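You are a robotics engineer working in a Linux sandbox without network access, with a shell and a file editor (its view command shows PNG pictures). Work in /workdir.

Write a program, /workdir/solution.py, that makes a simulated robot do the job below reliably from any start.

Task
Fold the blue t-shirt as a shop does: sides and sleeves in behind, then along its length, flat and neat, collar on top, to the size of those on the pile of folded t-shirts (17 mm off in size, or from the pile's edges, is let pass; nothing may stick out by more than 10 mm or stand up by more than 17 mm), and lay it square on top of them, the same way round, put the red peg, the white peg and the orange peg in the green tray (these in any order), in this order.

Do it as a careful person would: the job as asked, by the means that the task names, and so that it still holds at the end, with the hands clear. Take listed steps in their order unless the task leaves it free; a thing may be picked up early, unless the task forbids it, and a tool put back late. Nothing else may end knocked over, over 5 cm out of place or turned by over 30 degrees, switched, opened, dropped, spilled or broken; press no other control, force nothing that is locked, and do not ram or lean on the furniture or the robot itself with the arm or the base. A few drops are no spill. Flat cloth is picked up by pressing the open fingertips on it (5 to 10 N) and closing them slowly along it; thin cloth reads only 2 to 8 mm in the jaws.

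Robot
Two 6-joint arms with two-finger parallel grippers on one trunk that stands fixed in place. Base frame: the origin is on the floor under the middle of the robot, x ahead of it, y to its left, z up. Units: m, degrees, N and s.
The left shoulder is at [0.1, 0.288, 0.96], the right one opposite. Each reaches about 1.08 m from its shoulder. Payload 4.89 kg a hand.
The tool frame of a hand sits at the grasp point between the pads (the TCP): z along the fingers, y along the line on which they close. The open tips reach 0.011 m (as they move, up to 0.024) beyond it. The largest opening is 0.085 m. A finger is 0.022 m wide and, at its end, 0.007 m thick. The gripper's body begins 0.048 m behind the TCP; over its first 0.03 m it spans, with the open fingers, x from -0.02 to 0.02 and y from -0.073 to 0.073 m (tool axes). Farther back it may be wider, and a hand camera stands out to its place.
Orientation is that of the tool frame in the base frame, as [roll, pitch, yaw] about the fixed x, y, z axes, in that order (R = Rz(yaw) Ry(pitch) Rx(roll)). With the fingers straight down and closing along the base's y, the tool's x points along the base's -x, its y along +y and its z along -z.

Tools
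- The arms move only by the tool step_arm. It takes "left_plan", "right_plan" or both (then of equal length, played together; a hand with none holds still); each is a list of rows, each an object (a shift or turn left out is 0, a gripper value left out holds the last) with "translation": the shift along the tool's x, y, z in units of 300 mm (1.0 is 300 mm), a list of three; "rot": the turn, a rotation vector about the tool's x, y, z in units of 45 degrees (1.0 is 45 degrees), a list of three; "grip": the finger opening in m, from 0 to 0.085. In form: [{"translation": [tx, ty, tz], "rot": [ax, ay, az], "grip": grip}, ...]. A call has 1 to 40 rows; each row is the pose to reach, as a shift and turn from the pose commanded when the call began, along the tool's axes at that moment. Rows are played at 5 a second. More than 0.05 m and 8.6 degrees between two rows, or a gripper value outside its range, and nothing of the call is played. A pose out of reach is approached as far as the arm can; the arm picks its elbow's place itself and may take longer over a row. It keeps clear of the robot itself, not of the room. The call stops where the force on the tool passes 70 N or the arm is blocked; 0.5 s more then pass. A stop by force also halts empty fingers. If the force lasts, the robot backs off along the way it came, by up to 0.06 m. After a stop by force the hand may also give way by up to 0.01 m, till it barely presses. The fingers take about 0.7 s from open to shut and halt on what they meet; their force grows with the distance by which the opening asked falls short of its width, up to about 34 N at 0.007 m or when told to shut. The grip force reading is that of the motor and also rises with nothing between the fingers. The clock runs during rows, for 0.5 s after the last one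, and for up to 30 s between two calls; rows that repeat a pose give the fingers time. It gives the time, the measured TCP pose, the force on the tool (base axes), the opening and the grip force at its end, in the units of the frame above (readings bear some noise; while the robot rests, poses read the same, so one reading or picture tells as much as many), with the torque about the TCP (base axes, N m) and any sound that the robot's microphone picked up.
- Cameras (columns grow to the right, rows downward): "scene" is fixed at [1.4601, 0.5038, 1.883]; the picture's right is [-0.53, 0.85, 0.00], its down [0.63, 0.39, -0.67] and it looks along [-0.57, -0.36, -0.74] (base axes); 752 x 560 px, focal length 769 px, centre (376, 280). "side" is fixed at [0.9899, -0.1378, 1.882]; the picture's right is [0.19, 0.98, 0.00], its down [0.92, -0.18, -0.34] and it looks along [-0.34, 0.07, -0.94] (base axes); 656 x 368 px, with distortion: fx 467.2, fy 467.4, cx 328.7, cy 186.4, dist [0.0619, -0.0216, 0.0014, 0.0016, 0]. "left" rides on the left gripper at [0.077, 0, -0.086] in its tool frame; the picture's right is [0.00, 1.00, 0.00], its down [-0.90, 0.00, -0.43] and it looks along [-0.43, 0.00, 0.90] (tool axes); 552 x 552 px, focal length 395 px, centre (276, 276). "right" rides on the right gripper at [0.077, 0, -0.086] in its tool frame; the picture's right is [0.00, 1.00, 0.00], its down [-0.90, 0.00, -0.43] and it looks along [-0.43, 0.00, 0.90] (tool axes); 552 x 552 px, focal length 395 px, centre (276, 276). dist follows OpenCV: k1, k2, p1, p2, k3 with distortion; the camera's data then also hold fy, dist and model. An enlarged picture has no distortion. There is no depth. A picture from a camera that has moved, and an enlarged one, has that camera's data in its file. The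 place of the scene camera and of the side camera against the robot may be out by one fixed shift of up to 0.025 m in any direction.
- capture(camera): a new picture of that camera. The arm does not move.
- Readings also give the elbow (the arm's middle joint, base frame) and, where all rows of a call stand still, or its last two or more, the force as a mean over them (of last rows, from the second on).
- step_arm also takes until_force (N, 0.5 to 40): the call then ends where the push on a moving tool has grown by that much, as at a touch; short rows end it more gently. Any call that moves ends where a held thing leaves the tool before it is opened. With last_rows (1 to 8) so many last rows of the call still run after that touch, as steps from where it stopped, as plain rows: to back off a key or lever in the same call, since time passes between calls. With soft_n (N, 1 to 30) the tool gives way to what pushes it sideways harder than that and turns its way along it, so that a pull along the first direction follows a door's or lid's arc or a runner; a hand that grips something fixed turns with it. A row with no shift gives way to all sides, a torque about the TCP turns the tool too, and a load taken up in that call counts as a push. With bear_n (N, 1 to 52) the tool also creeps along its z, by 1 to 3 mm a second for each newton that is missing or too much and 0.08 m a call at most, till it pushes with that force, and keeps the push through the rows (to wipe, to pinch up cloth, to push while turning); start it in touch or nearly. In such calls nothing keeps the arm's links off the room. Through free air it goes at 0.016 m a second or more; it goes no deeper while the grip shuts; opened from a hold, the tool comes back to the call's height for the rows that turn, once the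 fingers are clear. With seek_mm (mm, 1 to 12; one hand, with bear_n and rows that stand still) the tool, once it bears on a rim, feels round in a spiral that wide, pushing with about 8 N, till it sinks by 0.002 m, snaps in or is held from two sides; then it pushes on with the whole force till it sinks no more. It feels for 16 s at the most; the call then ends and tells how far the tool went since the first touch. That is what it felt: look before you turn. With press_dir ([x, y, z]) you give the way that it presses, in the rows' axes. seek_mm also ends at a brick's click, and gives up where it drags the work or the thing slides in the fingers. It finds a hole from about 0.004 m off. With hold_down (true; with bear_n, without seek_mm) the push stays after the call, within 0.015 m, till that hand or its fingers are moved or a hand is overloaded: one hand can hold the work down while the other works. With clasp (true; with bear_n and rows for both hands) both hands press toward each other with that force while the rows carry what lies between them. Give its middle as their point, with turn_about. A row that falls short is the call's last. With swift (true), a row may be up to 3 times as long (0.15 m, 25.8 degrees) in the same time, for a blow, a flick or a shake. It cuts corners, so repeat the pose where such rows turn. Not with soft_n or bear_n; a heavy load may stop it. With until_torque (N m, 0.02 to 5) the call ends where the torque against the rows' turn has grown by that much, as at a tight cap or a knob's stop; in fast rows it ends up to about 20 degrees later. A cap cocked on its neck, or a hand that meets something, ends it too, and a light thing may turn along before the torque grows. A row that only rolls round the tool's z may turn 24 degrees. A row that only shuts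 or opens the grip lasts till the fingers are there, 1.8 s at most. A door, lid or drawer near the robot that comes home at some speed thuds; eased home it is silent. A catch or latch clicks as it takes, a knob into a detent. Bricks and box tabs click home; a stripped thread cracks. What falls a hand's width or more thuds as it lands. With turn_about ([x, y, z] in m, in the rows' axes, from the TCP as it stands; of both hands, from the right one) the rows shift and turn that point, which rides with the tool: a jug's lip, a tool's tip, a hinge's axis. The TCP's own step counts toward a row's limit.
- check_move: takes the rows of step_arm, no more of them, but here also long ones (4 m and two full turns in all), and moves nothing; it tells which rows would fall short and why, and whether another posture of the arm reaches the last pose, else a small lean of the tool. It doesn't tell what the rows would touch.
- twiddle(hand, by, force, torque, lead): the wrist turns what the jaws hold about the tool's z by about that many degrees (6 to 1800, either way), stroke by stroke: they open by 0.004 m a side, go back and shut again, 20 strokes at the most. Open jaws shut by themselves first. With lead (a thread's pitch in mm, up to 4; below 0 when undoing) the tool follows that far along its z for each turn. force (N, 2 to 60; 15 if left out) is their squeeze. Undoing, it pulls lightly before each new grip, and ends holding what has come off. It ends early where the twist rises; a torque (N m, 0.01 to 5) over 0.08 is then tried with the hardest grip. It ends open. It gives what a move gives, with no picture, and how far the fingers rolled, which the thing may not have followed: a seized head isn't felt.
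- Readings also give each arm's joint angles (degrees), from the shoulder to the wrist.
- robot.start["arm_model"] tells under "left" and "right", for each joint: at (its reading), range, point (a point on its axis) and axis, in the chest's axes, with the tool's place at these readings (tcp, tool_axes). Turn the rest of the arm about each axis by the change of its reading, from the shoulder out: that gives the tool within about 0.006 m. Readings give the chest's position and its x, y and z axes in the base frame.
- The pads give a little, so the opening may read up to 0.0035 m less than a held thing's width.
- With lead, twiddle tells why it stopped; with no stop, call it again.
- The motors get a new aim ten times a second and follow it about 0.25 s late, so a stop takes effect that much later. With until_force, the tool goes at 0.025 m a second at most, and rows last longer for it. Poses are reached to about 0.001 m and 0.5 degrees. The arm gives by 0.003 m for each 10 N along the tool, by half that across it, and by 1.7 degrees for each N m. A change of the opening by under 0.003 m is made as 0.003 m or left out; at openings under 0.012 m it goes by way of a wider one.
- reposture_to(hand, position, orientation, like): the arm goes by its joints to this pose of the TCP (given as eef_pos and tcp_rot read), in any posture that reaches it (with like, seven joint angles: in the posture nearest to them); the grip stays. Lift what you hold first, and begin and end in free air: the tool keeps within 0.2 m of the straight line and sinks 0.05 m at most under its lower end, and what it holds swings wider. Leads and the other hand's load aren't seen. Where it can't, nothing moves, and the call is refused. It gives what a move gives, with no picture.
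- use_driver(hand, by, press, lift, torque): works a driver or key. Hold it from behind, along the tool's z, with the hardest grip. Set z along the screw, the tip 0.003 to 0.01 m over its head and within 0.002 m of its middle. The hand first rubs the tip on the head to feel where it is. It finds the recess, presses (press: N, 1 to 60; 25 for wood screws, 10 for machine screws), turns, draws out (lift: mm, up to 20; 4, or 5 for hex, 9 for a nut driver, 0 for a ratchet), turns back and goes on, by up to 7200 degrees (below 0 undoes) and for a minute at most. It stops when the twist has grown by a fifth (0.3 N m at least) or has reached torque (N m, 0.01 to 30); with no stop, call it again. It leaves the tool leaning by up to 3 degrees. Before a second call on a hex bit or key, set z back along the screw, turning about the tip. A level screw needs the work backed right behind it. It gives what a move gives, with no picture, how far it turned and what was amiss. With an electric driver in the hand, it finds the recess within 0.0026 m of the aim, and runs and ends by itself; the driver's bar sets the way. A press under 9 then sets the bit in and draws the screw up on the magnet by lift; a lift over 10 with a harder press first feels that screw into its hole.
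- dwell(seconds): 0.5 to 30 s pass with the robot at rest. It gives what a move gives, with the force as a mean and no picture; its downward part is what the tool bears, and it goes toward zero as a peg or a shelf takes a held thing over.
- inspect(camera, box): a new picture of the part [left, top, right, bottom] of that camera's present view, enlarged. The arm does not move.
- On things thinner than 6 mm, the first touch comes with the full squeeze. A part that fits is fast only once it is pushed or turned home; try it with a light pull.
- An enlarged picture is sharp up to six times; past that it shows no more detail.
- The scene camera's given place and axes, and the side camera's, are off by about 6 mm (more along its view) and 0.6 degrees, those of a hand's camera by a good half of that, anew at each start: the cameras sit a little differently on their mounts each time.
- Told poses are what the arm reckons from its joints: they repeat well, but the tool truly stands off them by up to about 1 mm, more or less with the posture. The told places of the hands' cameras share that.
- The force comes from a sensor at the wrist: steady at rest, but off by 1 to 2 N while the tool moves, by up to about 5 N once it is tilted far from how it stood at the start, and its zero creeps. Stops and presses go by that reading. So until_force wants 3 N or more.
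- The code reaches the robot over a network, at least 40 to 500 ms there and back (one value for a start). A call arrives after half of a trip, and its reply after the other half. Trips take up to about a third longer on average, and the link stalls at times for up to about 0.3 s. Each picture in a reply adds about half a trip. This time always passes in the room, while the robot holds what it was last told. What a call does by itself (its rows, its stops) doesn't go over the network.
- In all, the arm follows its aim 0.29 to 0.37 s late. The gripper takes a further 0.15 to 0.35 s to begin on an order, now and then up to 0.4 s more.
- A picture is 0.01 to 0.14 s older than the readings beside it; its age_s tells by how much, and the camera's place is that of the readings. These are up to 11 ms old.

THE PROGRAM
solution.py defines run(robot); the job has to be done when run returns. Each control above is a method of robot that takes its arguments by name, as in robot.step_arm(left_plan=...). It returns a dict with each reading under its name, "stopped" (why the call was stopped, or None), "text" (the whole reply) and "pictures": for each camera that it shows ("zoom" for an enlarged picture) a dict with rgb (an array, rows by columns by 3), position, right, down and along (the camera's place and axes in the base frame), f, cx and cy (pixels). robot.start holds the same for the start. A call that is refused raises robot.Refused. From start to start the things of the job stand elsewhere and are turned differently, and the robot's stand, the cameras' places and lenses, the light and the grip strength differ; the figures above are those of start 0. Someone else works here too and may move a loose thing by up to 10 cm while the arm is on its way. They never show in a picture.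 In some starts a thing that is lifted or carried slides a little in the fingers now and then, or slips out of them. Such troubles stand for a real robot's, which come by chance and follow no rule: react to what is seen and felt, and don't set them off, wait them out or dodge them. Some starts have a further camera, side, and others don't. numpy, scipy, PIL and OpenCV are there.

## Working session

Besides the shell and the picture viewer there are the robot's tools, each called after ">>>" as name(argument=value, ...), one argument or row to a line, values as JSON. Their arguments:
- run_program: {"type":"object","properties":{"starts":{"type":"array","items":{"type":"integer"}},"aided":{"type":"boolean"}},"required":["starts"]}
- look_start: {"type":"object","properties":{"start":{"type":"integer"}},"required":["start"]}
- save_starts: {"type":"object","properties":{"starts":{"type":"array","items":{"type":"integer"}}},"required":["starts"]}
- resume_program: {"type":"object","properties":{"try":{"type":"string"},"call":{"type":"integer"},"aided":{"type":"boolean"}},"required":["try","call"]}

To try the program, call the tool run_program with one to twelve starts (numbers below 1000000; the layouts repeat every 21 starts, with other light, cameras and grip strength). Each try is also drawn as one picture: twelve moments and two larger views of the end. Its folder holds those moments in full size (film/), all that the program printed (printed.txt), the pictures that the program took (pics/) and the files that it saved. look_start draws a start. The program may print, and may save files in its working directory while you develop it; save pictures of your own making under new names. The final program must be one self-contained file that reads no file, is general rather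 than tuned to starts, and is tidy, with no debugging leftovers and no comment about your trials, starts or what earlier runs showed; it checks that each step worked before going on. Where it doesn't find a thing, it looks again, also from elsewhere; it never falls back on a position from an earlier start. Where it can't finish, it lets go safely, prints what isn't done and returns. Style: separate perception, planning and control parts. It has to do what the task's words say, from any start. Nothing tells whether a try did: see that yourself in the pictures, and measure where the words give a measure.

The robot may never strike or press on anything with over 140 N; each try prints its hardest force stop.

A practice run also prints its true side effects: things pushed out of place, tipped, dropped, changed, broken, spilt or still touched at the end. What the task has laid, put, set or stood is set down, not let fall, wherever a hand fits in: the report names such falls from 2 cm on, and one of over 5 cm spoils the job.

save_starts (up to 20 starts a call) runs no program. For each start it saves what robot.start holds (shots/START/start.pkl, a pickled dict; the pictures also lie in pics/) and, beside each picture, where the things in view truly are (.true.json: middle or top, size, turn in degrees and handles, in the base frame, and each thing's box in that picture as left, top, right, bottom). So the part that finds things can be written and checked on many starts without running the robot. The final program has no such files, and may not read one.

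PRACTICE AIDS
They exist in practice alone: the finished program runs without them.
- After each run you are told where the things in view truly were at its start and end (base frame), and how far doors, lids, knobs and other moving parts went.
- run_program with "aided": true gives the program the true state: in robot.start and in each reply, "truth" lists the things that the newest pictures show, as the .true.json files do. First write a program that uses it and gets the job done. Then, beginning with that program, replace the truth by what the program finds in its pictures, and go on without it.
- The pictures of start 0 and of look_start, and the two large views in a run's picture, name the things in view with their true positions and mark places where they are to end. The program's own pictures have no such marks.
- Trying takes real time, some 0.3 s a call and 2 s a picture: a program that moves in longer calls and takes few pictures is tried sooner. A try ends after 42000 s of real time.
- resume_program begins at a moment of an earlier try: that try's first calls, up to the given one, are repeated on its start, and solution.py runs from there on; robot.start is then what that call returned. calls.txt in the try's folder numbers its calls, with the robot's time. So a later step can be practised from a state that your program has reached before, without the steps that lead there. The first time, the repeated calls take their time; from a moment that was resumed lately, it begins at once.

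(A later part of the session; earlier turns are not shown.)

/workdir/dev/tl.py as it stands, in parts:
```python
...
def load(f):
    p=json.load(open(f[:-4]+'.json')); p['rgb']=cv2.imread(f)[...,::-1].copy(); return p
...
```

```bash
cd /workdir; cat src/e_table.py src/g_run.py dev/z_dev.py dev/lay.py
```

```text
# ---------------------------------------------------------------------------
# The job: the table and its rigid things
# ---------------------------------------------------------------------------

PEG_PLACES = {"red": 0.025, "white": -0.025, "orange": 0.0}
USUAL_TABLE_HEIGHT = 0.74


def nearer_hand(xy):
    return "left" if xy[1] > 0 else "right"


class Table:
    """What stands on the table, and the moves that shift it."""

    def __init__(self, arms):
        self.arms, self.z = arms, USUAL_TABLE_HEIGHT
        self.pile = self.pile_home = self.basket_home = None
        self.topped = False
        pictures = self.scan(0.72)
        arms.gains = {hand: white_balance(pictures[hand]) for hand in HANDS}
        views = self.balanced(pictures)
        plan = self.overview(views)
        self.top = find_table(plan)
        self.edge = self.top.low()[0]
        allowed = self.top.gap(plan.xy) < 0
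        self.basket = self.locate("basket", find_patch(plan, is_blue(plan.rgb) & allowed), find_basket, BASKET_HEIGHT)
        self.pile = self.locate("pile", find_patch(plan, colour_mask(plan, "red") & allowed), find_pile, PILE_HEIGHT)
        self.tray = self.search(views, find_tray, TRAY_HEIGHT) or self.locate("tray", None, find_tray, TRAY_HEIGHT)
        pegs = {colour: self.search(views, self.peg_finder(colour), PEG_HEIGHT) for colour in PEG_PLACES}
        self.pegs = {colour: peg for colour, peg in pegs.items() if peg}
        self.feel_top()

    def things(self, but=None):
        return [box for box in (self.tray, self.pile, self.basket, *self.pegs.values()) if box is not but]

    def send(self, goals, grip=None):
        """Sends the named hands to their goals over the table; an idle hand makes room."""
        idle = {hand: rest_pose(hand) for hand in HANDS if not self.arms.holds(hand)}
        if idle or goals:
            self.arms.travel(idle | goals, self.z + 0.16, grip)

    # Looking

    def scan(self, x):
        pictures = {hand: [] for hand in HANDS}
        hands = [hand for hand in HANDS if not self.arms.holds(hand)]
        for y in (0.4, 0.0, -0.4) if len(hands) == 2 else (0.0,):
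            self.arms.travel({hand: pose([x, y + 0.4 * SIDE[hand]], 1.2, 0, (-10, 0)) for hand in hands}, 1.0,
                             dict.fromkeys(hands, OPEN))
            for hand in hands:
                self.arms.robot.tag = 'scan'  #dev
                pictures[hand].append(self.arms.picture(hand))
        return pictures

    def balanced(self, pictures):
        return [View(picture, self.arms.gains[hand]) for hand in HANDS for picture in pictures[hand]]

    def overview(self, views):
        return Plan(views, (0.93, 0), self.z, np.array([0.5, 1.3]), 0.003)

    def search(self, views, finder, height):
        """The best find in any of the views."""
        z = self.z + height - 0.004
        plans = [Plan([view], view.on_plane(view.centre, z), z, 0.45) for view in views]
        return min((finder(plan, self.top.gap(plan.xy) < 0) for plan in plans), key=lambda found: found[1])[0]

    def view(self, hand, xy, z, distance, yaw=0):
        self.send({hand: look_pose(hand, [*xy, z], distance, yaw)}, {hand: OPEN})
        return self.arms.look(hand)

    def locate(self, name, xy, finder, height, distance=0.42, hand=None):
        """Finds a thing where it is expected, from farther off and from other sides, or anywhere on the table."""
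        z = self.z + height - 0.004
        for row in (None, 0.66, 0.84):
            if row:
                box = self.search(self.balanced(self.scan(row)), finder, height)
                xy = box and box.origin
            for farther, yaw, half in () if xy is None else ((0, 0, 0.26), (0.12, 50, 0.36), (0.12, -50, 0.36)):
                self.arms.robot.tag = 'the_' + name.replace(' ', '_')  #dev
                view = self.view(hand if hand and not row else self.free_hand(xy), xy, z, distance + farther, yaw)
                plan = Plan([view], xy, z, half, 0.0015)
                box = finder(plan, self.top.gap(plan.xy) < 0)[0]
                if box:
                    log('   found', name, box.origin, round(box.angle, 1))  #dev
                    return box
        raise Trouble(f"the {name} was not found")

    def free_hand(self, xy):
        hand = nearer_hand(xy)
        return OTHER[hand] if self.arms.holds(hand) else hand

    def peg_finder(self, colour):
        return lambda plan, allowed: find_peg(plan, allowed & (self.pile.gap(plan.xy) > 0), colour)

    def see_peg(self, colour, hand=None):
        xy = self.pegs[colour].origin if colour in self.pegs else None
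        self.pegs[colour] = self.locate(f"{colour} peg", xy, self.peg_finder(colour), PEG_HEIGHT, 0.28, hand)
        return self.pegs[colour]

    def see_tray(self):
        self.tray = self.locate("tray", self.tray.origin, find_tray, TRAY_HEIGHT, 0.28)
        return self.tray

    def see_pile(self):
        angles = angles_near(self.pile.angle, 60)
        self.pile = self.locate("pile", self.pile.origin, lambda *seen: find_pile(*seen, self.topped, angles),
                                PILE_HEIGHT + 0.008 * self.topped, 0.36)
        return self.pile

    def see_basket(self):
        self.basket = self.locate("basket", self.basket.origin, find_basket, BASKET_HEIGHT, hand="left")
        return self.basket

    def free_spot(self):
        """A place that both hands reach and that is clear of everything."""
        spots = np.array([[self.edge + x, y] for x in (0.08, 0.14) for y in np.arange(-0.24, 0.25, 0.03)])
        room = np.min([box.gap(spots) for box in self.things()] + [0.04 - self.top.gap(spots)], axis=0)
        return spots[np.argmax(np.minimum(room, 0.11) - 0.05 * np.abs(spots[:, 1]))]

    def feel_top(self):
        start = tips_at(self.free_spot(), self.z + 0.04, 0, opening=0.04)
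        hand = nearer_hand(start)
        self.send({hand: start}, {hand: 0.04})
        self.z += 0.04 + self.arms.feel_height(hand, 0.08) - start[2]
        log('table z', self.z, hand)  #dev

    # Pegs

    def park_pegs(self, zone, side):
        """Takes the pegs out of a stretch of the table, beginning on that side."""
        for colour in sorted(self.pegs, key=lambda colour: -side * self.pegs[colour].origin[1]):
            peg = self.pegs[colour]
            if peg.high()[1] > zone[0] - 0.02 and peg.low()[1] < zone[1] + 0.02:
                spot = parking_spot(peg, self.edge + 0.07, zone, self.things(but=peg), self.tray, self.top)
                self.move_peg(colour, lambda: spot, lambda peg: norm(peg.origin - spot.origin) < 0.025)

    def put_in_tray(self, colour):
        def place():
            tray = self.see_tray()
            return Box(tray.place([PEG_PLACES[colour] * np.sign(tray.across[0]), 0]), tray.angle, PEG_SIZE)

        self.move_peg(colour, place, lambda peg: self.tray.gap(peg.place([[0, 0.04], [0, -0.04]])).max() < -0.004, 0.004)

    def move_peg(self, colour, place, arrived, floor=0.0):
        """Takes a peg to a place, by way of a spot that both hands reach if need be."""
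        if colour not in self.pegs:
            self.see_peg(colour)
        for attempt in range(10):
            goal, peg = place(), self.pegs[colour]
            hand = next((hand for hand in ("right", "left") if grasp_poses(hand, [peg, goal], self.z, 0.04)),
                        nearer_hand(peg.origin))
            peg = self.see_peg(colour, hand)
            if arrived(peg):
                return
            if self.cleared_of_basket(hand, colour):
                continue
            direct = grasp_poses(hand, [peg, goal], self.z + 0.003, 0.04)
            poses = direct or grasp_poses(hand, [peg, peg.moved(self.free_spot(), 0)], self.z + 0.003, 0.04)
            if poses:
                passes_tray = min(poses[0][1], poses[1][1]) < self.tray.high()[1] + 0.02
                end = self.carry_peg(hand, poses[0], shifted(poses[1], z=floor if direct else 0),
                                     0.046 if passes_tray else 0.024)
                self.pegs[colour] = peg.moved(end[:2], end[3])
        raise Trouble(f"the {colour} peg could not be moved")

    def cleared_of_basket(self, hand, colour):
        """Slides a peg away from the basket if the hand would not fit between them; tells whether it had to."""
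        peg = self.pegs[colour]
        gaps = self.basket.gap(peg.place([[0.07, 0.02], [0.07, -0.02], [-0.07, 0.02], [-0.07, -0.02]]))
        if gaps.min() > 0:
            return False
        self.pegs[colour] = goal = peg.moved(peg.place([(gaps.min() - 0.01) * (1 if np.argmin(gaps) < 2 else -1), 0]))
        yaw = outward(hand, peg.origin) + wrap(peg.angle + 90 - outward(hand, peg.origin), 180)
        self.slide(hand, [tips_at(box.origin, self.z + PEG_HEIGHT, yaw, opening=0.04) for box in (peg, goal)], 0.04, 4)
        return True

    def carry_peg(self, hand, start, goal, height):
        """Carries a peg low over the table and sets it down; gives the pose at which it left the hand."""
        arms = self.arms
        self.send({hand: shifted(start, z=0.035)}, {hand: 0.04})
        if arms.lower({hand: start}):
            arms.grip({hand: 0.012})
        if arms.holds(hand):
            arms.move({hand: [at_height(q, start[2] + height) for q in (start, goal)]}, STEADY)
        if arms.holds(hand):
            arms.lower({hand: at_height(arms.q[hand], goal[2] - 0.002)}, 4)
        end = arms.q[hand]
        arms.grip({hand: max(arms.asked[hand], 0.025)})
        arms.lift([hand], 0.05)
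        return end

    # Pile and basket

    def slide(self, hand, poses, opening, force):
        """Presses the open fingertips on a flat thing and takes it along through the poses."""
        self.send({hand: shifted(poses[0], z=0.04)}, {hand: opening})
        if not self.arms.lower({hand: shifted(poses[0], z=-0.02)}, 3):
            sunk = self.arms.q[hand][2] - poses[0][2] - force * ARM_GIVE
            self.arms.move({hand: [shifted(q, z=sunk) for q in [poses[0]] + poses]}, (0.015, 5), bear_n=force)
        self.arms.lift([hand], 0.05)

    def drag(self, boxes, height, force):
        first = nearer_hand((boxes[0].origin + boxes[-1].origin) / 2)
        for hand in (first, OTHER[first]):
            poses = drag_poses(hand, boxes, self.z + height)
            if poses:
                return self.slide(hand, poses, OPEN, force)
        raise Trouble("a thing lies out of reach")

    def move_pile(self, goal):
        """Drags the bare pile to its goal, round the tray."""
        lane = self.tray.high()[0] + 0.165
        for _ in range(4):
            pile = self.see_pile()
            self.pile_home = self.pile_home or pile
            if norm(pile.origin - goal.origin) < 0.015 and abs(wrap(pile.angle - goal.angle)) < 6:
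                return
            route = [pile, goal]
            if min(clearance(box, [self.tray]) for box in blended(route)) < 0.01 or abs(wrap(pile.angle - goal.angle)) > 40:
                route[1:1] = [pile.moved([max(pile.origin[0], lane), pile.origin[1]]), goal.moved([lane, goal.origin[1]])]
            self.drag(route, PILE_HEIGHT, 15)
            self.pile = goal
        raise Trouble("the pile could not be moved")

    def return_pile(self):
        """Pushes the pile back by its sides, so that what lies on it is not touched."""
        arms, home = self.arms, self.pile_home
        for slack in np.linspace(1, 1.35, 8) if home else ():
            pile = self.see_pile()
            if norm(pile.origin - home.origin) < 0.027 * slack and abs(wrap(pile.angle - home.angle)) < 19 * slack:
                self.pile_home = None
                break
            hand, poses, end = plan_push(pile, home, self.things(but=pile), self.top, self.z + 0.003)
            log('   push', hand, end.origin, end.angle)  #dev
            self.send({hand: at_height(poses[0], self.z + 0.1)}, {hand: OPEN})
            if arms.lower({hand: poses[0]}):
                arms.move({hand: poses[1:]}, SLOW, gentle=True)
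                arms.move({hand: shifted(arms.q[hand], 0.012 * unit(heading(poses[-1][:2] - end.origin)))}, SLOW)
                self.pile = end
            arms.lift([hand], 0.08)
        if self.pile_home:
            raise Trouble("the pile could not be pushed back")

    def move_basket(self, goal):
        """Slides the empty basket by its left wall."""
        arms, hand = self.arms, "left"
        for _ in range(4):
            basket = self.see_basket()
            self.basket_home = self.basket_home or basket
            if norm(basket.origin - goal.origin) < 0.02 and abs(basket.angle - goal.angle) < 12:
                return
            poses = rim_poses(hand, [basket, goal], self.z + BASKET_HEIGHT - 0.025)
            if not poses:
                break
            self.send({hand: shifted(poses[0], z=0.05)}, {hand: 0.05})
            if arms.lower({hand: poses[0]}):
                arms.grip({hand: 0})
                arms.move({hand: poses}, SLOW)
                arms.grip({hand: 0.04})
                self.basket = goal
            arms.lift([hand], 0.06)
        raise Trouble("the basket could not be moved")

    def return_basket(self):
        if self.basket_home:
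            self.move_basket(self.basket_home)


def run(robot):
    arms = Arms(robot)
    arms = spied(robot)  #dev
    try:
        table = Table(arms)
    except Trouble as trouble:
        print(f"Nothing is done: {trouble}.")
        return
    shirt = Folding(table)
    steps = [("folding the t-shirt onto the pile", shirt.fold), ("putting the pile back", table.return_pile),
             ("putting the basket back", table.return_basket)]
    steps += [(f"putting the {colour} peg in the tray", lambda colour=colour: table.put_in_tray(colour))
              for colour in PEG_PLACES]
    for name, step in steps:
        for action in (step, shirt.put_down):
            try:
                action()
            except Trouble as trouble:
                print(f"Not done: {name}; {trouble}.")
                log('NOT DONE', name, trouble)  #dev


import time, json
np.set_printoptions(precision=3,suppress=True,linewidth=200)
_log=None
def log(*a):
    global _log
    if _log is None: _log=open('log.txt','w')
    print(*a,file=_log,flush=True)
class Spy:
    """logs calls and saves pictures (development only)"""
    def __init__(s,r):
        s.r=r; s.start=r.start; s.n=0; s.t0=time.time(); s.clock=r.start['clock']; s.Refused=r.Refused; s.tag='v'
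        s.truth={t['name']:t for t in r.start.get('truth',[])}
    def step_arm(s,**kw):
        t=time.time(); r=s.r.step_arm(**kw); s.n+=1
        txt=''
        for h in HANDS:
            if h+'_plan' in kw:
                n=len(kw[h+'_plan']); M=Rotation.from_euler("xyz",r[h+"_tcp_rot"],degrees=True).as_matrix(); q=pose_from_axes(r[h+'_eef_pos']+PAD_END*M[:,2],M,0)
                if norm(q[:3]-rest_pose(h)[:3])>0.01: txt+=f" | {h[0]} {q[:3]} {np.round(q[3:]).astype(int)} F{np.round(r[h+'_wrist_force'],1)} w{r[h+'_gripper_width']}"
        log(f"#{s.n} t{r['clock']:.0f}+{r['clock']-s.clock:.1f} {n}r R{time.time()-s.t0:.0f}{txt} {(r['stopped'] or '')[:110]} {r.get('sound') or ''}")
        s.clock=r['clock']; return r
    def capture(s,camera):
        r=s.r.capture(camera=camera); s.n+=1
        s.truth.update({t['name']:t for t in r.get('truth',[])})
        t={t['name']:t for t in r.get('truth',[])}.get('blue t-shirt'); p=r['pictures'][camera]
        log(f'#{s.n} PIC',camera,s.tag,*(('own',t['own_corners'],'neck',t['neck'],'top',t['top_z']) if t and s.tag[:3] not in ('the','sca') else ()))
        name=f'v{s.n:03d}_{s.tag}'
        cv2.imwrite(name+'.png',p['rgb'][...,::-1])
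        json.dump({k:np.asarray(v).tolist() for k,v in p.items() if k!='rgb'}|{'truth':t,'all':r.get('truth'),'gains':np.asarray(s.arms.gains.get(camera,1.0)).tolist()},open(name+'.json','w'))
        return r
    def __getattr__(s,k): return getattr(s.r,k)
def snap(a,tag,cam='scene'):
    a.robot.tag=tag; a.robot.capture(cam)
def spied(robot):
    s=Spy(robot); s.arms=Arms(s); return s.arms
def true(a,*names):
    log('   TRUE',*[(n,a.robot.truth[n]['centre'],a.robot.truth[n]['yaw']) for n in names if n in a.robot.truth])
PEGS={0: [0.733, 0.391], 1: [0.669, 0.201], 2: [0.734, 0.434], 3: [0.719, 0.449], 4: [0.693, 0.719], 5: [0.692, 0.247], 6: [0.654, 0.245], 7: [0.707, 0.324], 8: [0.651, 0.222], 9: [0.675, 0.413], 10: [0.681, 0.488], 11: [0.715, 0.6], 12: [0.742, 0.236], 13: [0.694, 0.081], 14: [0.676, 0.232], 15: [0.697, 0.258], 16: [0.667, 0.075], 17: [0.654, 0.402], 18: [0.645, 0.436], 19: [0.671, 0.146]}
def layout(a):
    c=np.array(a.robot.truth['red peg']['centre'][:2]); return min(PEGS,key=lambda i:np.linalg.norm(c-PEGS[i]))
```

```bash
cd /workdir; cat src/f_shirt.py
```

```text
# ---------------------------------------------------------------------------
# The job: the t-shirt
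# ---------------------------------------------------------------------------

FOLDED_WIDTH, FOLDED_LENGTH = 0.184, 0.222
FIRST_FOLD = 0.099
CUFF_SHORT, CORNER_SHORT, HEM_SHORT = np.array([0.04, -0.018]), np.array([0.032, 0.0]), 0.034
HEM_HOLD, HEM_LEAN = 0.014, 35
PACKET_HOLD, PACKET_OPENING = 0.034, 0.06


class Handling:
    """The moves that take hold of the t-shirt, carry it and let it go."""

    def __init__(self, table):
        self.table, self.arms = table, table.arms
        self.z, self.edge = table.z, table.edge
        self.xy = table.basket.origin

    def holders(self):
        return [hand for hand in HANDS if self.arms.holds(hand)]

    def see(self, height=0.004, distance=0.58, hand=None):
        """The t-shirt where it was last, or wherever it is on the table."""
        table = self.table
        for attempt in range(4):
            view = table.view(hand or nearer_hand(self.xy), self.xy, self.z + height, distance)
            plan = Plan([view], self.xy, self.z + height, 0.75 * distance, 0.002 if distance > 0.45 else 0.0015)
            cloth = Cloth(plan, table.top.gap(plan.xy) < 0.03)
            if plan.area(cloth.mask) > 0.008:
                if cloth.whole or attempt:
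                    return cloth
                self.xy, distance = cloth.points.mean(0), max(distance, 0.5)
            else:
                plan = table.overview(table.balanced(table.scan(0.66 + 0.06 * attempt)))
                found = find_patch(plan, is_blue(plan.rgb) & (table.top.gap(plan.xy) < 0))
                self.xy, hand = self.xy if found is None else found, None
        raise Trouble("the t-shirt was not found")

    def pinch(self, poses, opening=0.04):
        """Presses the open fingertips on the cloth and closes them."""
        arms = self.arms
        self.table.send({hand: shifted(q, z=0.06) for hand, q in poses.items()}, dict.fromkeys(poses, opening))
        free = {hand: arms.force(hand)[2] for hand in poses}
        steps = dict.fromkeys(poses, 0.005 * arms.lower({hand: shifted(q, z=0.004) for hand, q in poses.items()}, 12))
        for _ in range(8):
            arms.play({hand: [shifted(arms.q[hand], z=-step)] for hand, step in steps.items()})
            pressed = {hand: arms.force(hand)[2] - free[hand] for hand in poses}
            steps = {hand: 0.003 if force < 1.2 else (7 - force) * ARM_GIVE
                     for hand, force in pressed.items() if not 4.5 < force < 11}
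            if not steps:
                break
        arms.grip(dict.fromkeys(poses, 0))
        if len(self.holders()) < len(poses):
            arms.lift(poses, 0.05, dict.fromkeys(poses, opening))
            raise Trouble("the t-shirt was not pinched")

    def carry(self, ways, pace=QUICK, rest=0):
        """Moves hands that hold the cloth."""
        arrived = self.arms.move(ways, pace, gentle=True, rest=rest)
        if not all(self.arms.holds(hand) for hand in ways):
            raise Trouble("the t-shirt slipped out of the fingers")
        if not arrived:
            raise Trouble(f"a move with the t-shirt was stopped: {self.arms.reply['stopped']}")

    def let_go(self, hands):
        """Opens the hands and draws them back and up."""
        arms = self.arms
        arms.play({hand: [shifted(arms.q[hand], z=0.004)] * 3 for hand in hands}, dict.fromkeys(hands, 0.028))
        arms.move({hand: shifted(arms.q[hand], -0.05 * axes(arms.q[hand])[:2, 2], 0.03) for hand in hands}, STEADY)

    def smooth_off(self, onward, height, length=0.06, opening=0.025):
        """Lets go and strokes the freed edge flat, with the fingertips at that height."""
        arms = self.arms
        arms.play({hand: [shifted(arms.q[hand], z=0.003)] * 3 for hand in HANDS}, dict.fromkeys(HANDS, opening))
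        ways = {}
        for hand in HANDS:
            q = arms.q[hand]
            lean = q[4:] - 0.7 * onward * (q[4:] @ onward)
            ways[hand] = [tips_at(q[:2] + way * onward, self.z + z, q[3], lean, opening)
                          for way, z in ((0.025, height), (length, height), (length + 0.01, height + 0.03))]
        arms.move(ways, SLOW)

    def put_down(self):
        """Lays down on the table whatever part of the t-shirt is held."""
        holders = sorted(self.holders(), key=lambda hand: self.arms.q[hand][2])
        if len(holders) == 2:
            self.let_go([holders.pop(0)])
        self.table.send({})
        for hand in holders:
            y, height = self.table.free_spot()[1], min(self.arms.q[hand][2], self.z + 0.3)
            self.arms.move({hand: [hang_pose(hand, [self.edge + 0.3, y, height]),
                                   hang_pose(hand, [self.edge + 0.14, y, self.z + 0.06])]}, STEADY)
            self.let_go([hand])
            self.xy = np.array([self.edge + 0.2, y])


class Spreading(Handling):
    """The moves that bring the t-shirt to lie open along the table's near edge."""

    def __init__(self, table):
        super().__init__(table)
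        self.wing = 1 if table.top.high()[1] > 0.47 else -1

    def on_table(self, y, half):
        return np.clip(y, self.table.tray.high()[1] + half, self.table.top.high()[1] - half)

    def sheet_y(self, collar_side):
        """Where the open t-shirt is laid, so that both hands reach both of its ends."""
        return self.on_table(0.09 * self.wing - 0.02 * collar_side, 0.25)

    def diagonal_y(self, collar_side):
        return self.on_table(0.06 * collar_side, 0.29)

    def make_room(self):
        table = self.table
        table.park_pegs((min(self.diagonal_y(-1) - 0.28, self.sheet_y(1) - 0.24),
                         max(self.diagonal_y(1) + 0.28, self.sheet_y(-1) + 0.24)), self.wing)
        excess = table.pile.high()[1] - (self.sheet_y(1) - 0.25)
        if excess > 0:
            table.move_pile(table.pile.moved([max(table.pile.origin[0], table.tray.high()[0] + 0.17),
                                              table.pile.origin[1] - excess - 0.02]))

    def basket_in_way(self):
        basket = self.table.basket
        return basket.low()[1] < self.diagonal_y(1) + 0.25 and basket.origin[0] < self.edge + 0.45

    def clear_basket(self):
        table = self.table
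        y = table.basket.origin[1]
        y = min(y + 0.15, max(y, 0.35), table.top.high()[1] - 0.11)
        table.move_basket(table.basket.moved([min(self.edge + 0.535, 1.15), y], 0))

    def spread(self):
        """Takes the t-shirt one step nearer to lying open and face up; gives it once it does."""
        if self.holders():
            return self.hang_out(self.holders()[0], 0)
        self.arms.robot.tag = 'state'  #dev
        cloth = self.see()
        if self.table.basket.gap(cloth.points.mean(0)) < 0.03:
            self.take_from_basket()
        elif self.basket_in_way():
            self.clear_basket()
        elif cloth.fit(SPREAD) > 0.62 and cloth.is_open():
            if cloth.shows_print():
                return cloth
            self.lay_by_side(cloth, [Cut.SHOULDER + [-0.004, 0.014], cloth.hem_corner() - [0.018, 0.014]], 0.33, 0.39)
        elif cloth.fit(DIAGONAL) > 0.8 and cloth.frame.across[0] > 0.3:
            self.open_diagonal(cloth)
        else:
            holder = self.take_tip(cloth)
            self.hang_out(holder, SIDE[holder])
        return None

    def take_from_basket(self):
        """Lifts the t-shirt out and passes it to the right hand by its lowest tip, which is a corner of the hem."""
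        arms, hand = self.arms, "left"
        for depth in (0.057, 0.04, 0.025):
            self.arms.robot.tag = 'basket'  #dev
            middle = self.see(0.05, 0.42, hand).points.mean(0)
            grasp = within_reach(hand, hang_pose(hand, np.r_[middle, self.z + depth], 22))
            self.table.send({hand: shifted(grasp, z=0.07)}, {hand: 0.04})
            arms.lower({hand: grasp})
            arms.grip({hand: 0})
            arms.lift([hand], 0.1)
            if arms.holds(hand):
                break
        self.carry({hand: hang_pose(hand, np.r_[middle - [0.04, 0], self.z + 0.48])})
        self.catch_lowest(hand, 0.38)
        self.carry(swing(arms.q[hand][:3], arms.q["right"][:3], hand, [self.edge + 0.17, -0.02, self.z + 0.5], 120))
        self.let_go([hand])
        self.hang_out("right", 1)

    def take_tip(self, cloth):
        """Lifts the t-shirt by the farthest tip that a hand reaches; gives the hand."""
        for direction in (0, 45, -45, 90, -90, 180):
            end, inward = cloth.tip(unit(direction))
            point = end + 0.016 * unit(inward)
            hand = nearer_hand(point)
            if norm(point - SHOULDER[hand][:2]) < 1.01 and self.table.basket.gap(point) > 0.05:
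                self.pinch({hand: pinch_pose(hand, point, self.z, inward + 90, outward(hand, point), 0.04)})
                self.carry({hand: hang_pose(hand, np.r_[point - 0.05 * unit(direction), self.z + 0.3])})
                return hand
        raise Trouble("no tip of the t-shirt is within reach")

    def hang_out(self, holder, collar_side):
        """Takes the lowest tip of the hanging t-shirt, too, and lays it down between the two hands."""
        self.table.send({})
        if self.basket_in_way() and holder == "right":
            y = min(self.table.basket.origin[1] - 0.4, -0.1)
            self.carry({holder: hang_pose(holder, [self.edge + 0.14, y, self.z + 0.63])})
            self.clear_basket()
            self.table.send({})
        self.catch_lowest(holder, 0.5)
        y = self.diagonal_y(collar_side)
        self.carry(swing(self.arms.q[holder][:3], self.arms.q[OTHER[holder]][:3], holder,
                         [self.edge + 0.22, y, self.z + 0.4], 90))
        half = self.stretch(0.16) - 0.004
        snap(self.arms, 'dhang')  #dev
        self.lay(y, half, 0.29, False)

    def catch_lowest(self, holder, length):
        """Lets the t-shirt hang from one hand and takes its lowest tip with the other."""
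        arms, hand = self.arms, OTHER[holder]
        axis = np.array([self.edge + 0.14, np.clip(self.diagonal_y(0), -0.04, 0.06)])
        self.xy, top, aim = axis + [0.06, 0], self.z + 0.13 + length, np.r_[axis, self.z + 0.13]
        arms.robot.tag = 'hang'  #dev
        for attempt in range(6):
            self.carry({holder: hang_pose(holder, np.r_[axis, top])}, rest=3)
            views = []
            for turn in (42, -5) if attempt % 2 == 0 else (-10, 35):
                arms.move({hand: side_look_pose(hand, aim, turn)}, grip={hand: OPEN}, rest=2)
                views.append(arms.look(hand))
            found = lowest_point(views)
            log('   lowest', found)  #dev
            if found is None or not 0.09 < found[0][2] - self.z < 0.2:
                top += aim[2] - found[0][2] if found else -0.08 * (attempt % 2)
                continue
            grasp = catch_pose(hand, *found)
            before = shifted(grasp, -0.09 * unit(grasp[3]))
            if arms.move({hand: before}, grip={hand: 0.05}) and arms.move({hand: grasp}, SLOW):
                arms.grip({hand: 0})
                if arms.holds(hand):
                    return
            arms.move({hand: before}, STEADY, {hand: 0.05})
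        self.put_down()
        raise Trouble("the lowest tip of the t-shirt was not caught")

    def stretch(self, most):
        """Draws the hands apart till the cloth is taut; gives half their distance."""
        arms = self.arms
        arms.move({hand: shifted(arms.q[hand], [0, SIDE[hand] * most / 2]) for hand in HANDS}, CREEP, until_force=3)
        log('   span', norm(arms.q["left"][:3] - arms.q["right"][:3]))  #dev
        return norm(arms.q["left"][:3] - arms.q["right"][:3]) / 2

    def lay(self, y, half, drop, edgewise):
        """Lays the hanging sheet down towards the robot and lets go."""
        end = self.edge + (0.045 if edgewise else 0.065)
        leans = np.linspace(30, 38, 7) if edgewise else np.linspace(45, 20, 7)
        stations = [pair(end + z + 0.015, y, self.z + z, half, lean, edgewise)
                    for z, lean in zip(np.linspace(drop, 0.04, 6), leans)]
        self.xy = np.array([self.edge + 0.2, y])
        self.carry({hand: shifted(q, [0.005, 0], 0.03) for hand, q in stations[0].items()}, rest=2)
        self.carry(through(*stations, pair(end, y, self.z + 0.016, half, leans[-1], edgewise)), (0.06, 15))
        self.let_go(HANDS)

    def lay_by_poses(self, poses, collar_side, span, drop):
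        """Lifts the t-shirt by two points along one side and lays it down on its other face."""
        y = self.sheet_y(collar_side)
        self.pinch(poses)
        lifted = {hand: shifted(self.arms.q[hand], [-0.03, -SIDE[hand] * 0.005], 0.15) for hand in HANDS}
        self.carry(through(lifted, pair(self.edge + 0.2, y, self.z + drop + 0.06, span / 2, 30, True)))
        half = self.stretch(0.1) - 0.003
        snap(self.arms, 'sidehang')  #dev
        self.lay(y, half, drop, True)

    def lay_by_side(self, cloth, points, span, drop):
        poses = {hand: pinch_pose(hand, point, self.z, cloth.frame.angle + 90, 70 * SIDE[hand], 0.04)
                 for hand, point in by_side(cloth.frame.place(points)).items()}
        self.lay_by_poses(poses, cloth.collar_side(), span, drop)

    def open_diagonal(self, cloth):
        """From a t-shirt laid down by a cuff and the opposite hem corner, lays it down by one side."""
        corner, inward = cloth.tip(np.array([0, -cloth.collar_side()]))
        holds = [(corner + 0.014 * unit(inward), inward + 90),
                 (cloth.frame.place(Cut.SHOULDER + [-0.004, 0.014]), cloth.frame.angle + 90)]
        poses = {hand: pinch_pose(hand, point, self.z, closing, 70 * SIDE[hand], 0.04)
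                 for hand, (point, closing) in zip(HANDS, holds[::-cloth.collar_side()])}
        self.lay_by_poses(poses, cloth.collar_side(), 0.33, 0.39)


class Folding(Spreading):
    """The folds, each of which gives the t-shirt as it then lies, and the move onto the pile."""

    def fold_first_side(self, cloth):
        """Lifts the face-up t-shirt by the far fold line and lays it face down, the flap on top."""
        corner = cloth.hem_corner()
        self.lay_by_side(cloth, [[FIRST_FOLD, 0.04], corner - [Cut.HEM[0] - FIRST_FOLD, 0.016]], corner[1] - 0.07, 0.33)
        self.arms.robot.tag = 'one'  #dev
        cloth = self.see(distance=0.52)
        if cloth.fit(SPREAD) < 0.5 or not cloth.is_open() or cloth.shows_print():
            raise Trouble("the t-shirt did not land flat")
        near = cloth.side(-1, np.linspace(0.06, 0.38, 5))
        log('   near', near, 'corner', cloth.hem_corner())  #dev
        if np.abs(near + FOLDED_WIDTH / 2).max() > 0.018:
            raise Trouble("the first side is not folded straight")
        return cloth

    def fold_second_side(self, cloth):
        """Turns the far side over by its cuff and its hem corner."""
        frame, downs = cloth.frame, np.linspace(0.06, 0.38, 5)
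        near = np.polyfit(downs, cloth.side(-1, downs), 1)
        holds = [(cloth.hem_corner() - [0.012, 0.022], CORNER_SHORT),
                 (frame.local(cloth.tip(frame.across)[0]) - [0.018, 0], CUFF_SHORT)]
        log('   cuff', holds[1][0])  #dev
        poses, ways = {}, {}
        for hand, (point, short) in zip(HANDS, holds[::-cloth.collar_side()]):
            q = poses[hand] = pinch_pose(hand, frame.place(point), self.z, frame.angle + 90, 70 * SIDE[hand], 0.035)
            end = [2 * (np.polyval(near, point[1]) + FOLDED_WIDTH) - point[0], point[1]] + short
            yaw = 90 * SIDE[hand] + np.clip(wrap(2 * frame.angle - q[3] - 90, 180), -35, 35)
            ways[hand] = arc(q, frame.place(end), self.z + 0.02, yaw, 40 * frame.across)
        self.pinch(poses, 0.035)
        self.carry(ways, STEADY)
        self.smooth_off(-frame.across, 0.01)
        self.arms.robot.tag = 'strip'  #dev
        return self.see_folded(frame.place([0, Cut.HEM[1] / 2]), frame.angle, Cut.HEM[1], 0.01)

    def see_folded(self, xy, angle, length, height, hand=None):
        """The t-shirt folded to the full width and that length; Trouble if it has another shape."""
        self.xy = xy
        cloth = self.see(height, 0.27 + 0.4 * length, hand)
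        cloth.fit(mirrored(folded_half(FOLDED_WIDTH, length)), (1,), angles_near(angle))
        downs = np.linspace(0.045, length - 0.03, 5)
        widths = cloth.side(1, downs) - cloth.side(-1, downs)
        log('   folded', round(cloth.length(), 3), widths, cloth.side(1, downs))  #dev
        if np.abs(widths - FOLDED_WIDTH).max() > SLACK or abs(cloth.length() - length) > SLACK:
            raise Trouble("the t-shirt is not folded to size")
        return cloth

    def end_poses(self, cloth, down, height, opening, far):
        """A near and a far hand on the corners of one end of the folded t-shirt."""
        sides = [cloth.side(sign, [np.clip(down, 0.05, Cut.HEM[1] - 0.04)])[0] - sign * 0.025 for sign in (1, -1)]
        inner, outer = sorted(cloth.frame.place([[side, down] for side in sides]), key=lambda point: point[0])
        q = pinch_pose(far, outer, self.z + height, cloth.frame.angle, 0, opening)
        return {far: q, OTHER[far]: pinch_pose(OTHER[far], inner, self.z + height, cloth.frame.angle, 0, opening,
                                               SPLAY + int(norm(q[4:])), 20)}

    def fold_hem(self, cloth):
        """Brings the hem over to the shoulders."""
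        frame, far = cloth.frame, "left" if self.wing > 0 else "right"
        hold = cloth.length() - HEM_HOLD
        poses = self.end_poses(cloth, hold, 0.001, 0.04, far)
        self.pinch(poses)
        self.carry(in_line({hand: arc(q, q[:2] + (2 * (FOLDED_LENGTH - hold) + HEM_SHORT) * frame.down, self.z + 0.03, q[3],
                                      (hand != far) * SPLAY * unit(q[3]) + HEM_LEAN * frame.down)
                            for hand, q in poses.items()}, far), STEADY)
        snap(self.arms, 'hemover')  #dev
        self.smooth_off(-frame.down, 0.02, 0.05)
        self.arms.robot.tag = 'back'  #dev
        return self.see_folded(frame.place([0, FOLDED_LENGTH / 2]), frame.angle, FOLDED_LENGTH, 0.012)

    def slide_packet(self, cloth, goal, height):
        """Slides the folded t-shirt to a box and gives it as it then lies."""
        box = Box(cloth.frame.place([0, cloth.length() / 2]), cloth.frame.angle, PILE_SIZE)
        self.table.drag([box, goal], height + 0.012, 4)
        self.arms.robot.tag = 'packet'  #dev
        return self.see_folded(goal.origin, goal.angle, FOLDED_LENGTH, height + 0.012)

    def stack(self, cloth):
        """Brings the face-down t-shirt and the pile side by side, where both hands reach them, and turns it over."""
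        table = self.table
        y = max(table.tray.high()[1] + 0.295, -0.05)
        cloth = self.slide_packet(cloth, Box([self.edge + 0.13, y + FOLDED_LENGTH / 2], 90, PILE_SIZE), 0)
        table.move_pile(table.pile.moved([self.edge + 0.125, y - 0.15], 270))
        self.arms.robot.tag = 'packet'  #dev
        self.turn_onto(self.see_folded(self.xy, 90, FOLDED_LENGTH, 0.012), table.pile)
        table.topped = True
        self.square_up()

    def turn_onto(self, cloth, pile):
        """Lifts the face-down packet by its open end and lays it face up on the pile."""
        frame = cloth.frame
        far = "right" if frame.origin[1] < 0.03 else "left"
        poses = self.end_poses(cloth, PACKET_HOLD, 0.005, PACKET_OPENING, far)
        across = {hand: frame.local(q[:2])[0] for hand, q in poses.items()}
        middle, turn = np.mean(list(across.values())), wrap(pile.angle + 180 - frame.angle)
        hanging = cloth.length() - PACKET_HOLD - PACKET_OPENING / 2 + 0.005

        def over_table(down, z, lean):
            return {hand: pose(frame.place([across[hand], down]), self.z + z, q[3], q[4:] + lean * frame.down)
                    for hand, q in poses.items()}

        def over_pile(laid, z, lean):
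            return {hand: pose(pile.place([middle - across[hand], 0.111 - laid]), self.z + PILE_HEIGHT + z,
                               q[3] + turn, q[4:] + lean * pile.down) for hand, q in poses.items()}

        self.pinch(poses, PACKET_OPENING)
        self.carry(in_line(through(over_table(0.05, 0.05, 10), over_table(0.11, hanging, 5),
                                   over_table(0.09, hanging + 0.075, 0), over_pile(0, hanging + 0.03, 0)), far), STEADY, 3)
        snap(self.arms, 'turnhang')  #dev
        self.xy = pile.origin
        self.carry(in_line(through(over_pile(0, hanging, 0), over_pile(0.3 * hanging, 0.82 * hanging, 12),
                                   over_pile(0.75 * hanging, 0.4 * hanging, 28), over_pile(hanging, 0.022, 38)), far),
                   (0.03, 6))
        snap(self.arms, 'laid')  #dev
        self.smooth_off(-pile.down, PILE_HEIGHT + 0.014, 0.07, 0.03)

    def square_up(self):
        """Slides the t-shirt on the pile till their edges meet."""
        pile = self.table.pile
        self.arms.robot.tag = 'pile'  #dev
        cloth = self.see_folded(pile.origin, pile.angle, FOLDED_LENGTH, PILE_HEIGHT + 0.012)
        for _ in range(4):
            box = Box(cloth.frame.place([0, cloth.length() / 2]), cloth.frame.angle, PILE_SIZE)
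            miss = np.abs(pile.local(box.corners()) - pile.local(pile.corners())).max()
            log('   off', pile.local(box.origin), wrap(box.angle - pile.angle), miss)  #dev
            if miss < 0.006:
                return
            cloth = self.slide_packet(cloth, pile, PILE_HEIGHT)
        raise Trouble("the t-shirt does not lie square on the pile")

    def fold(self):
        """Folds the t-shirt and lays it on the pile, going back as far as needed where a step fails."""
        self.make_room()
        for _ in range(ROUNDS):
            try:
                cloth = self.spread()
                if cloth:
                    packet = self.fold_hem(self.fold_second_side(self.fold_first_side(cloth)))
                    break
            except Trouble as trouble:
                log('TROUBLE', trouble)  #dev
                snap(self.arms, 'trouble')  #dev
                if len(self.holders()) == 2:
                    self.put_down()
        else:
            raise Trouble("the t-shirt could not be folded")
        self.stack(packet)


ROUNDS, SLACK = 14, 0.014
```

```bash
cd /workdir; ls runs | tail -15; ls runs/019_start29 | head -80; python - <<'E'
import json,glob
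f=sorted(glob.glob('runs/019_start29/**/v*strip.json',recursive=True))
print(f)
d=json.load(open(f[-1])); print(d['truth']); print([ (t['name'],t.get('centre'),t.get('size')) for t in d['all']])
E
sed -n 160,166p runs/019_start29/calls.txt | cut -c1-200; cat dev/crop.py dev/pl.py dev/mont.py dev/lg.sh
```

```text
018_start7
018_start8
018_start9
019_start21
019_start23
019_start25
019_start27
019_start28
019_start29
019_start30
019_start31
019_start32
019_start34
019_start37
019_start39
calls.txt
film
film.png
log.txt
pics
printed.txt
solution.py
v002_scan.json
v002_scan.png
v003_scan.json
v003_scan.png
v005_scan.json
v005_scan.png
v006_scan.json
v006_scan.png
v008_scan.json
v008_scan.png
v009_scan.json
v009_scan.png
v011_the_basket.json
v011_the_basket.png
v013_the_pile.json
v013_the_pile.png
v017_the_orange_peg.json
v017_the_orange_peg.png
v026_the_orange_peg.json
v026_the_orange_peg.png
v028_the_white_peg.json
v028_the_white_peg.png
v037_the_white_peg.json
v037_the_white_peg.png
v039_the_red_peg.json
v039_the_red_peg.png
v048_the_red_peg.json
v048_the_red_peg.png
v050_state.json
v050_state.png
v052_basket.json
v052_basket.png
v060_hang.json
v060_hang.png
v062_hang.json
v062_hang.png
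v072_the_basket.json
v072_the_basket.png
v080_the_basket.json
v080_the_basket.png
v084_hang.json
v084_hang.png
v086_hang.json
v086_hang.png
v089_hang.json
v089_hang.png
v091_hang.json
v091_hang.png
v097_dhang.json
v097_dhang.png
v103_state.json
v103_state.png
v112_hang.json
v112_hang.png
v114_hang.json
v114_hang.png
v120_dhang.json
v120_dhang.png
v126_state.json
v126_state.png
v134_sidehang.json
v134_sidehang.png
v140_state.json
v140_state.png
v147_sidehang.json
v147_sidehang.png
v153_one.json
v153_one.png
v164_strip.json
v164_strip.png
v170_hemover.json
v170_hemover.png
v174_back.json
['runs/019_start29/v164_strip.json']
{'name': 'blue t-shirt', 'centre': [0.71, -0.091, 0.747], 'corners': [[0.795, -0.281, 0.745], [0.806, 0.135, 0.754], [0.629, 0.146, 0.742], [0.602, -0.269, 0.754]], 'top_z': 0.774, 'own_corners': [[0.681, 0.134, 0.756], [0.742, 0.117, 0.747], [0.686, -0.192, 0.753], [0.748, -0.206, 0.746]], 'lies_open': 0.55, 'neck': [0.695, -0.287, 0.742]}
[('blue t-shirt', [0.71, -0.091, 0.747], None), ('red peg', [0.652, -0.492, 0.748], [0.096, 0.019, 0.016]), ('peg dish', None, [0.144, 0.104]), ('white peg', [0.649, -0.442, 0.748], [0.096, 0.019, 0.016]), ('orange peg', [0.651, -0.391, 0.748], [0.096, 0.019, 0.016])]
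160 332.1 s step_arm
161 333.5 s step_arm
162 336.9 s step_arm
163 339.4 s step_arm
164 339.6 s capture
165 342.0 s step_arm
166 345.1 s step_arm
"""crop.py cols px half x y z files...: crops of fixed-camera pictures round a point ('c' = true centre of the shirt)"""
import cv2,json,numpy as np,sys,os
cols,px,half=int(sys.argv[1]),int(sys.argv[2]),float(sys.argv[3]); ims=[]
for f in sys.argv[4:]:
    if not os.path.exists(f): continue
    p=json.load(open(f[:-3]+'json')); im=cv2.imread(f)
    t=p.get('truth'); pt=np.array(t['centre'] if t else [0.8,0,0.9])
    loc=np.array([p['right'],p['down'],p['along']])@(pt-p['position'])
    c=np.array([p['cx'],p['cy']])+p['f']*loc[:2]/loc[2]
    s=px/2/(p['f']*half/loc[2])
    M=np.array([[s,0,px/2-c[0]*s],[0,s,px/2-c[1]*s]])
    im=cv2.warpAffine(im,M,(px,px),flags=cv2.INTER_CUBIC)
    im=(255*(im/255.)**0.7).astype(np.uint8)
    if t:
        for k,q in enumerate(t['own_corners']+[t['neck']]):
            l=np.array([p['right'],p['down'],p['along']])@(np.array(q)-p['position']); u=M@np.r_[np.array([p['cx'],p['cy']])+p['f']*l[:2]/l[2],1]
            cv2.putText(im,'0123n'[k],(int(u[0])-4,int(u[1])+4),0,0.4,(0,255,255),1)
    lab=f.split('/')[-2].replace('start','')+' '+f.split('/')[-1][:-4]
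    cv2.putText(im,lab,(3,14),0,0.45,(0,0,0),3);cv2.putText(im,lab,(3,14),0,0.45,(0,255,255),1)
    ims.append(im)
while len(ims)%cols: ims.append(np.zeros_like(ims[0]))
cv2.imwrite('/workdir/tmp/b.png',np.vstack([np.hstack(ims[r:r+cols]) for r in range(0,len(ims),cols)]))
"""pl.py cols step half files...: top-down views"""
import sys; sys.path.insert(0,'/workdir/dev')
from t_fit import *
import os
cols,step,half=int(sys.argv[1]),float(sys.argv[2])/1000,float(sys.argv[3]); ims=[]
for f in sys.argv[4:]:
    if not os.path.exists(f): continue
    p=load(f); v=View(p); t=p.get('truth'); c=v.on_plane(v.centre,0.745)
    if t and norm(np.array(t['centre'][:2])-c)<0.2: c=t['centre']
    z=0.79 if 'pile' in f else 0.745
    plan=Plan([v],c,z,half,step); im=show(plan,label=f.split('/')[-2].replace('start','')+' '+f.split('/')[-1][:-4])
    if t:
        for k,q in enumerate(t['own_corners']+[t['neck']]):
            r,cc=im.shape[0]-(np.array(q[:2])-plan.corner)/step; cv2.putText(im,'0123n'[k],(int(cc)-4,int(r)+4),0,0.4,(0,255,255),1)
    ims.append(im)
tile('/workdir/tmp/a.png',ims,cols)
#!/usr/bin/env python3
"""mont.py out cols size files..."""
import sys,cv2,numpy as np,os
out,cols,size=sys.argv[1],int(sys.argv[2]),int(sys.argv[3]); ims=[]
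for f in sys.argv[4:]:
    im=cv2.imread(f)
    if im is None: continue
    s=size/max(im.shape[:2]); im=cv2.resize(im,None,fx=s,fy=s,interpolation=cv2.INTER_AREA if s<1 else cv2.INTER_CUBIC)
    p=f.split('/'); lab=(p[-3][-10:]+' ' if len(p)>2 and p[-2] in('pics','film') else p[-2][-10:]+' ' if len(p)>1 else '')+p[-1][:-4]
    cv2.putText(im,lab,(3,14),0,0.45,(0,0,0),3);cv2.putText(im,lab,(3,14),0,0.45,(0,255,255),1)
    ims.append(im)
H=max(i.shape[0] for i in ims);W=max(i.shape[1] for i in ims)
ims=[cv2.copyMakeBorder(i,0,H-i.shape[0],0,W-i.shape[1],0) for i in ims]
while len(ims)%cols: ims.append(np.zeros_like(ims[0]))
cv2.imwrite(out,np.vstack([np.hstack(ims[r:r+cols]) for r in range(0,len(ims),cols)]))
#!/bin/bash
# lg.sh run_start from-pattern [width]
sed -n "/$2/,\$p" /workdir/runs/$1/log.txt | sed -E 's/own \[\[.*\]\] neck//; s/the force on the tool changed by as much as was asked.*/TOUCH/; s/; the commanded pose.*//; s/ R[0-9]+//; s/  +/ /g; s/\[ /[/g; s/ \]/]/g' | cut -c1-${3:-200}
```

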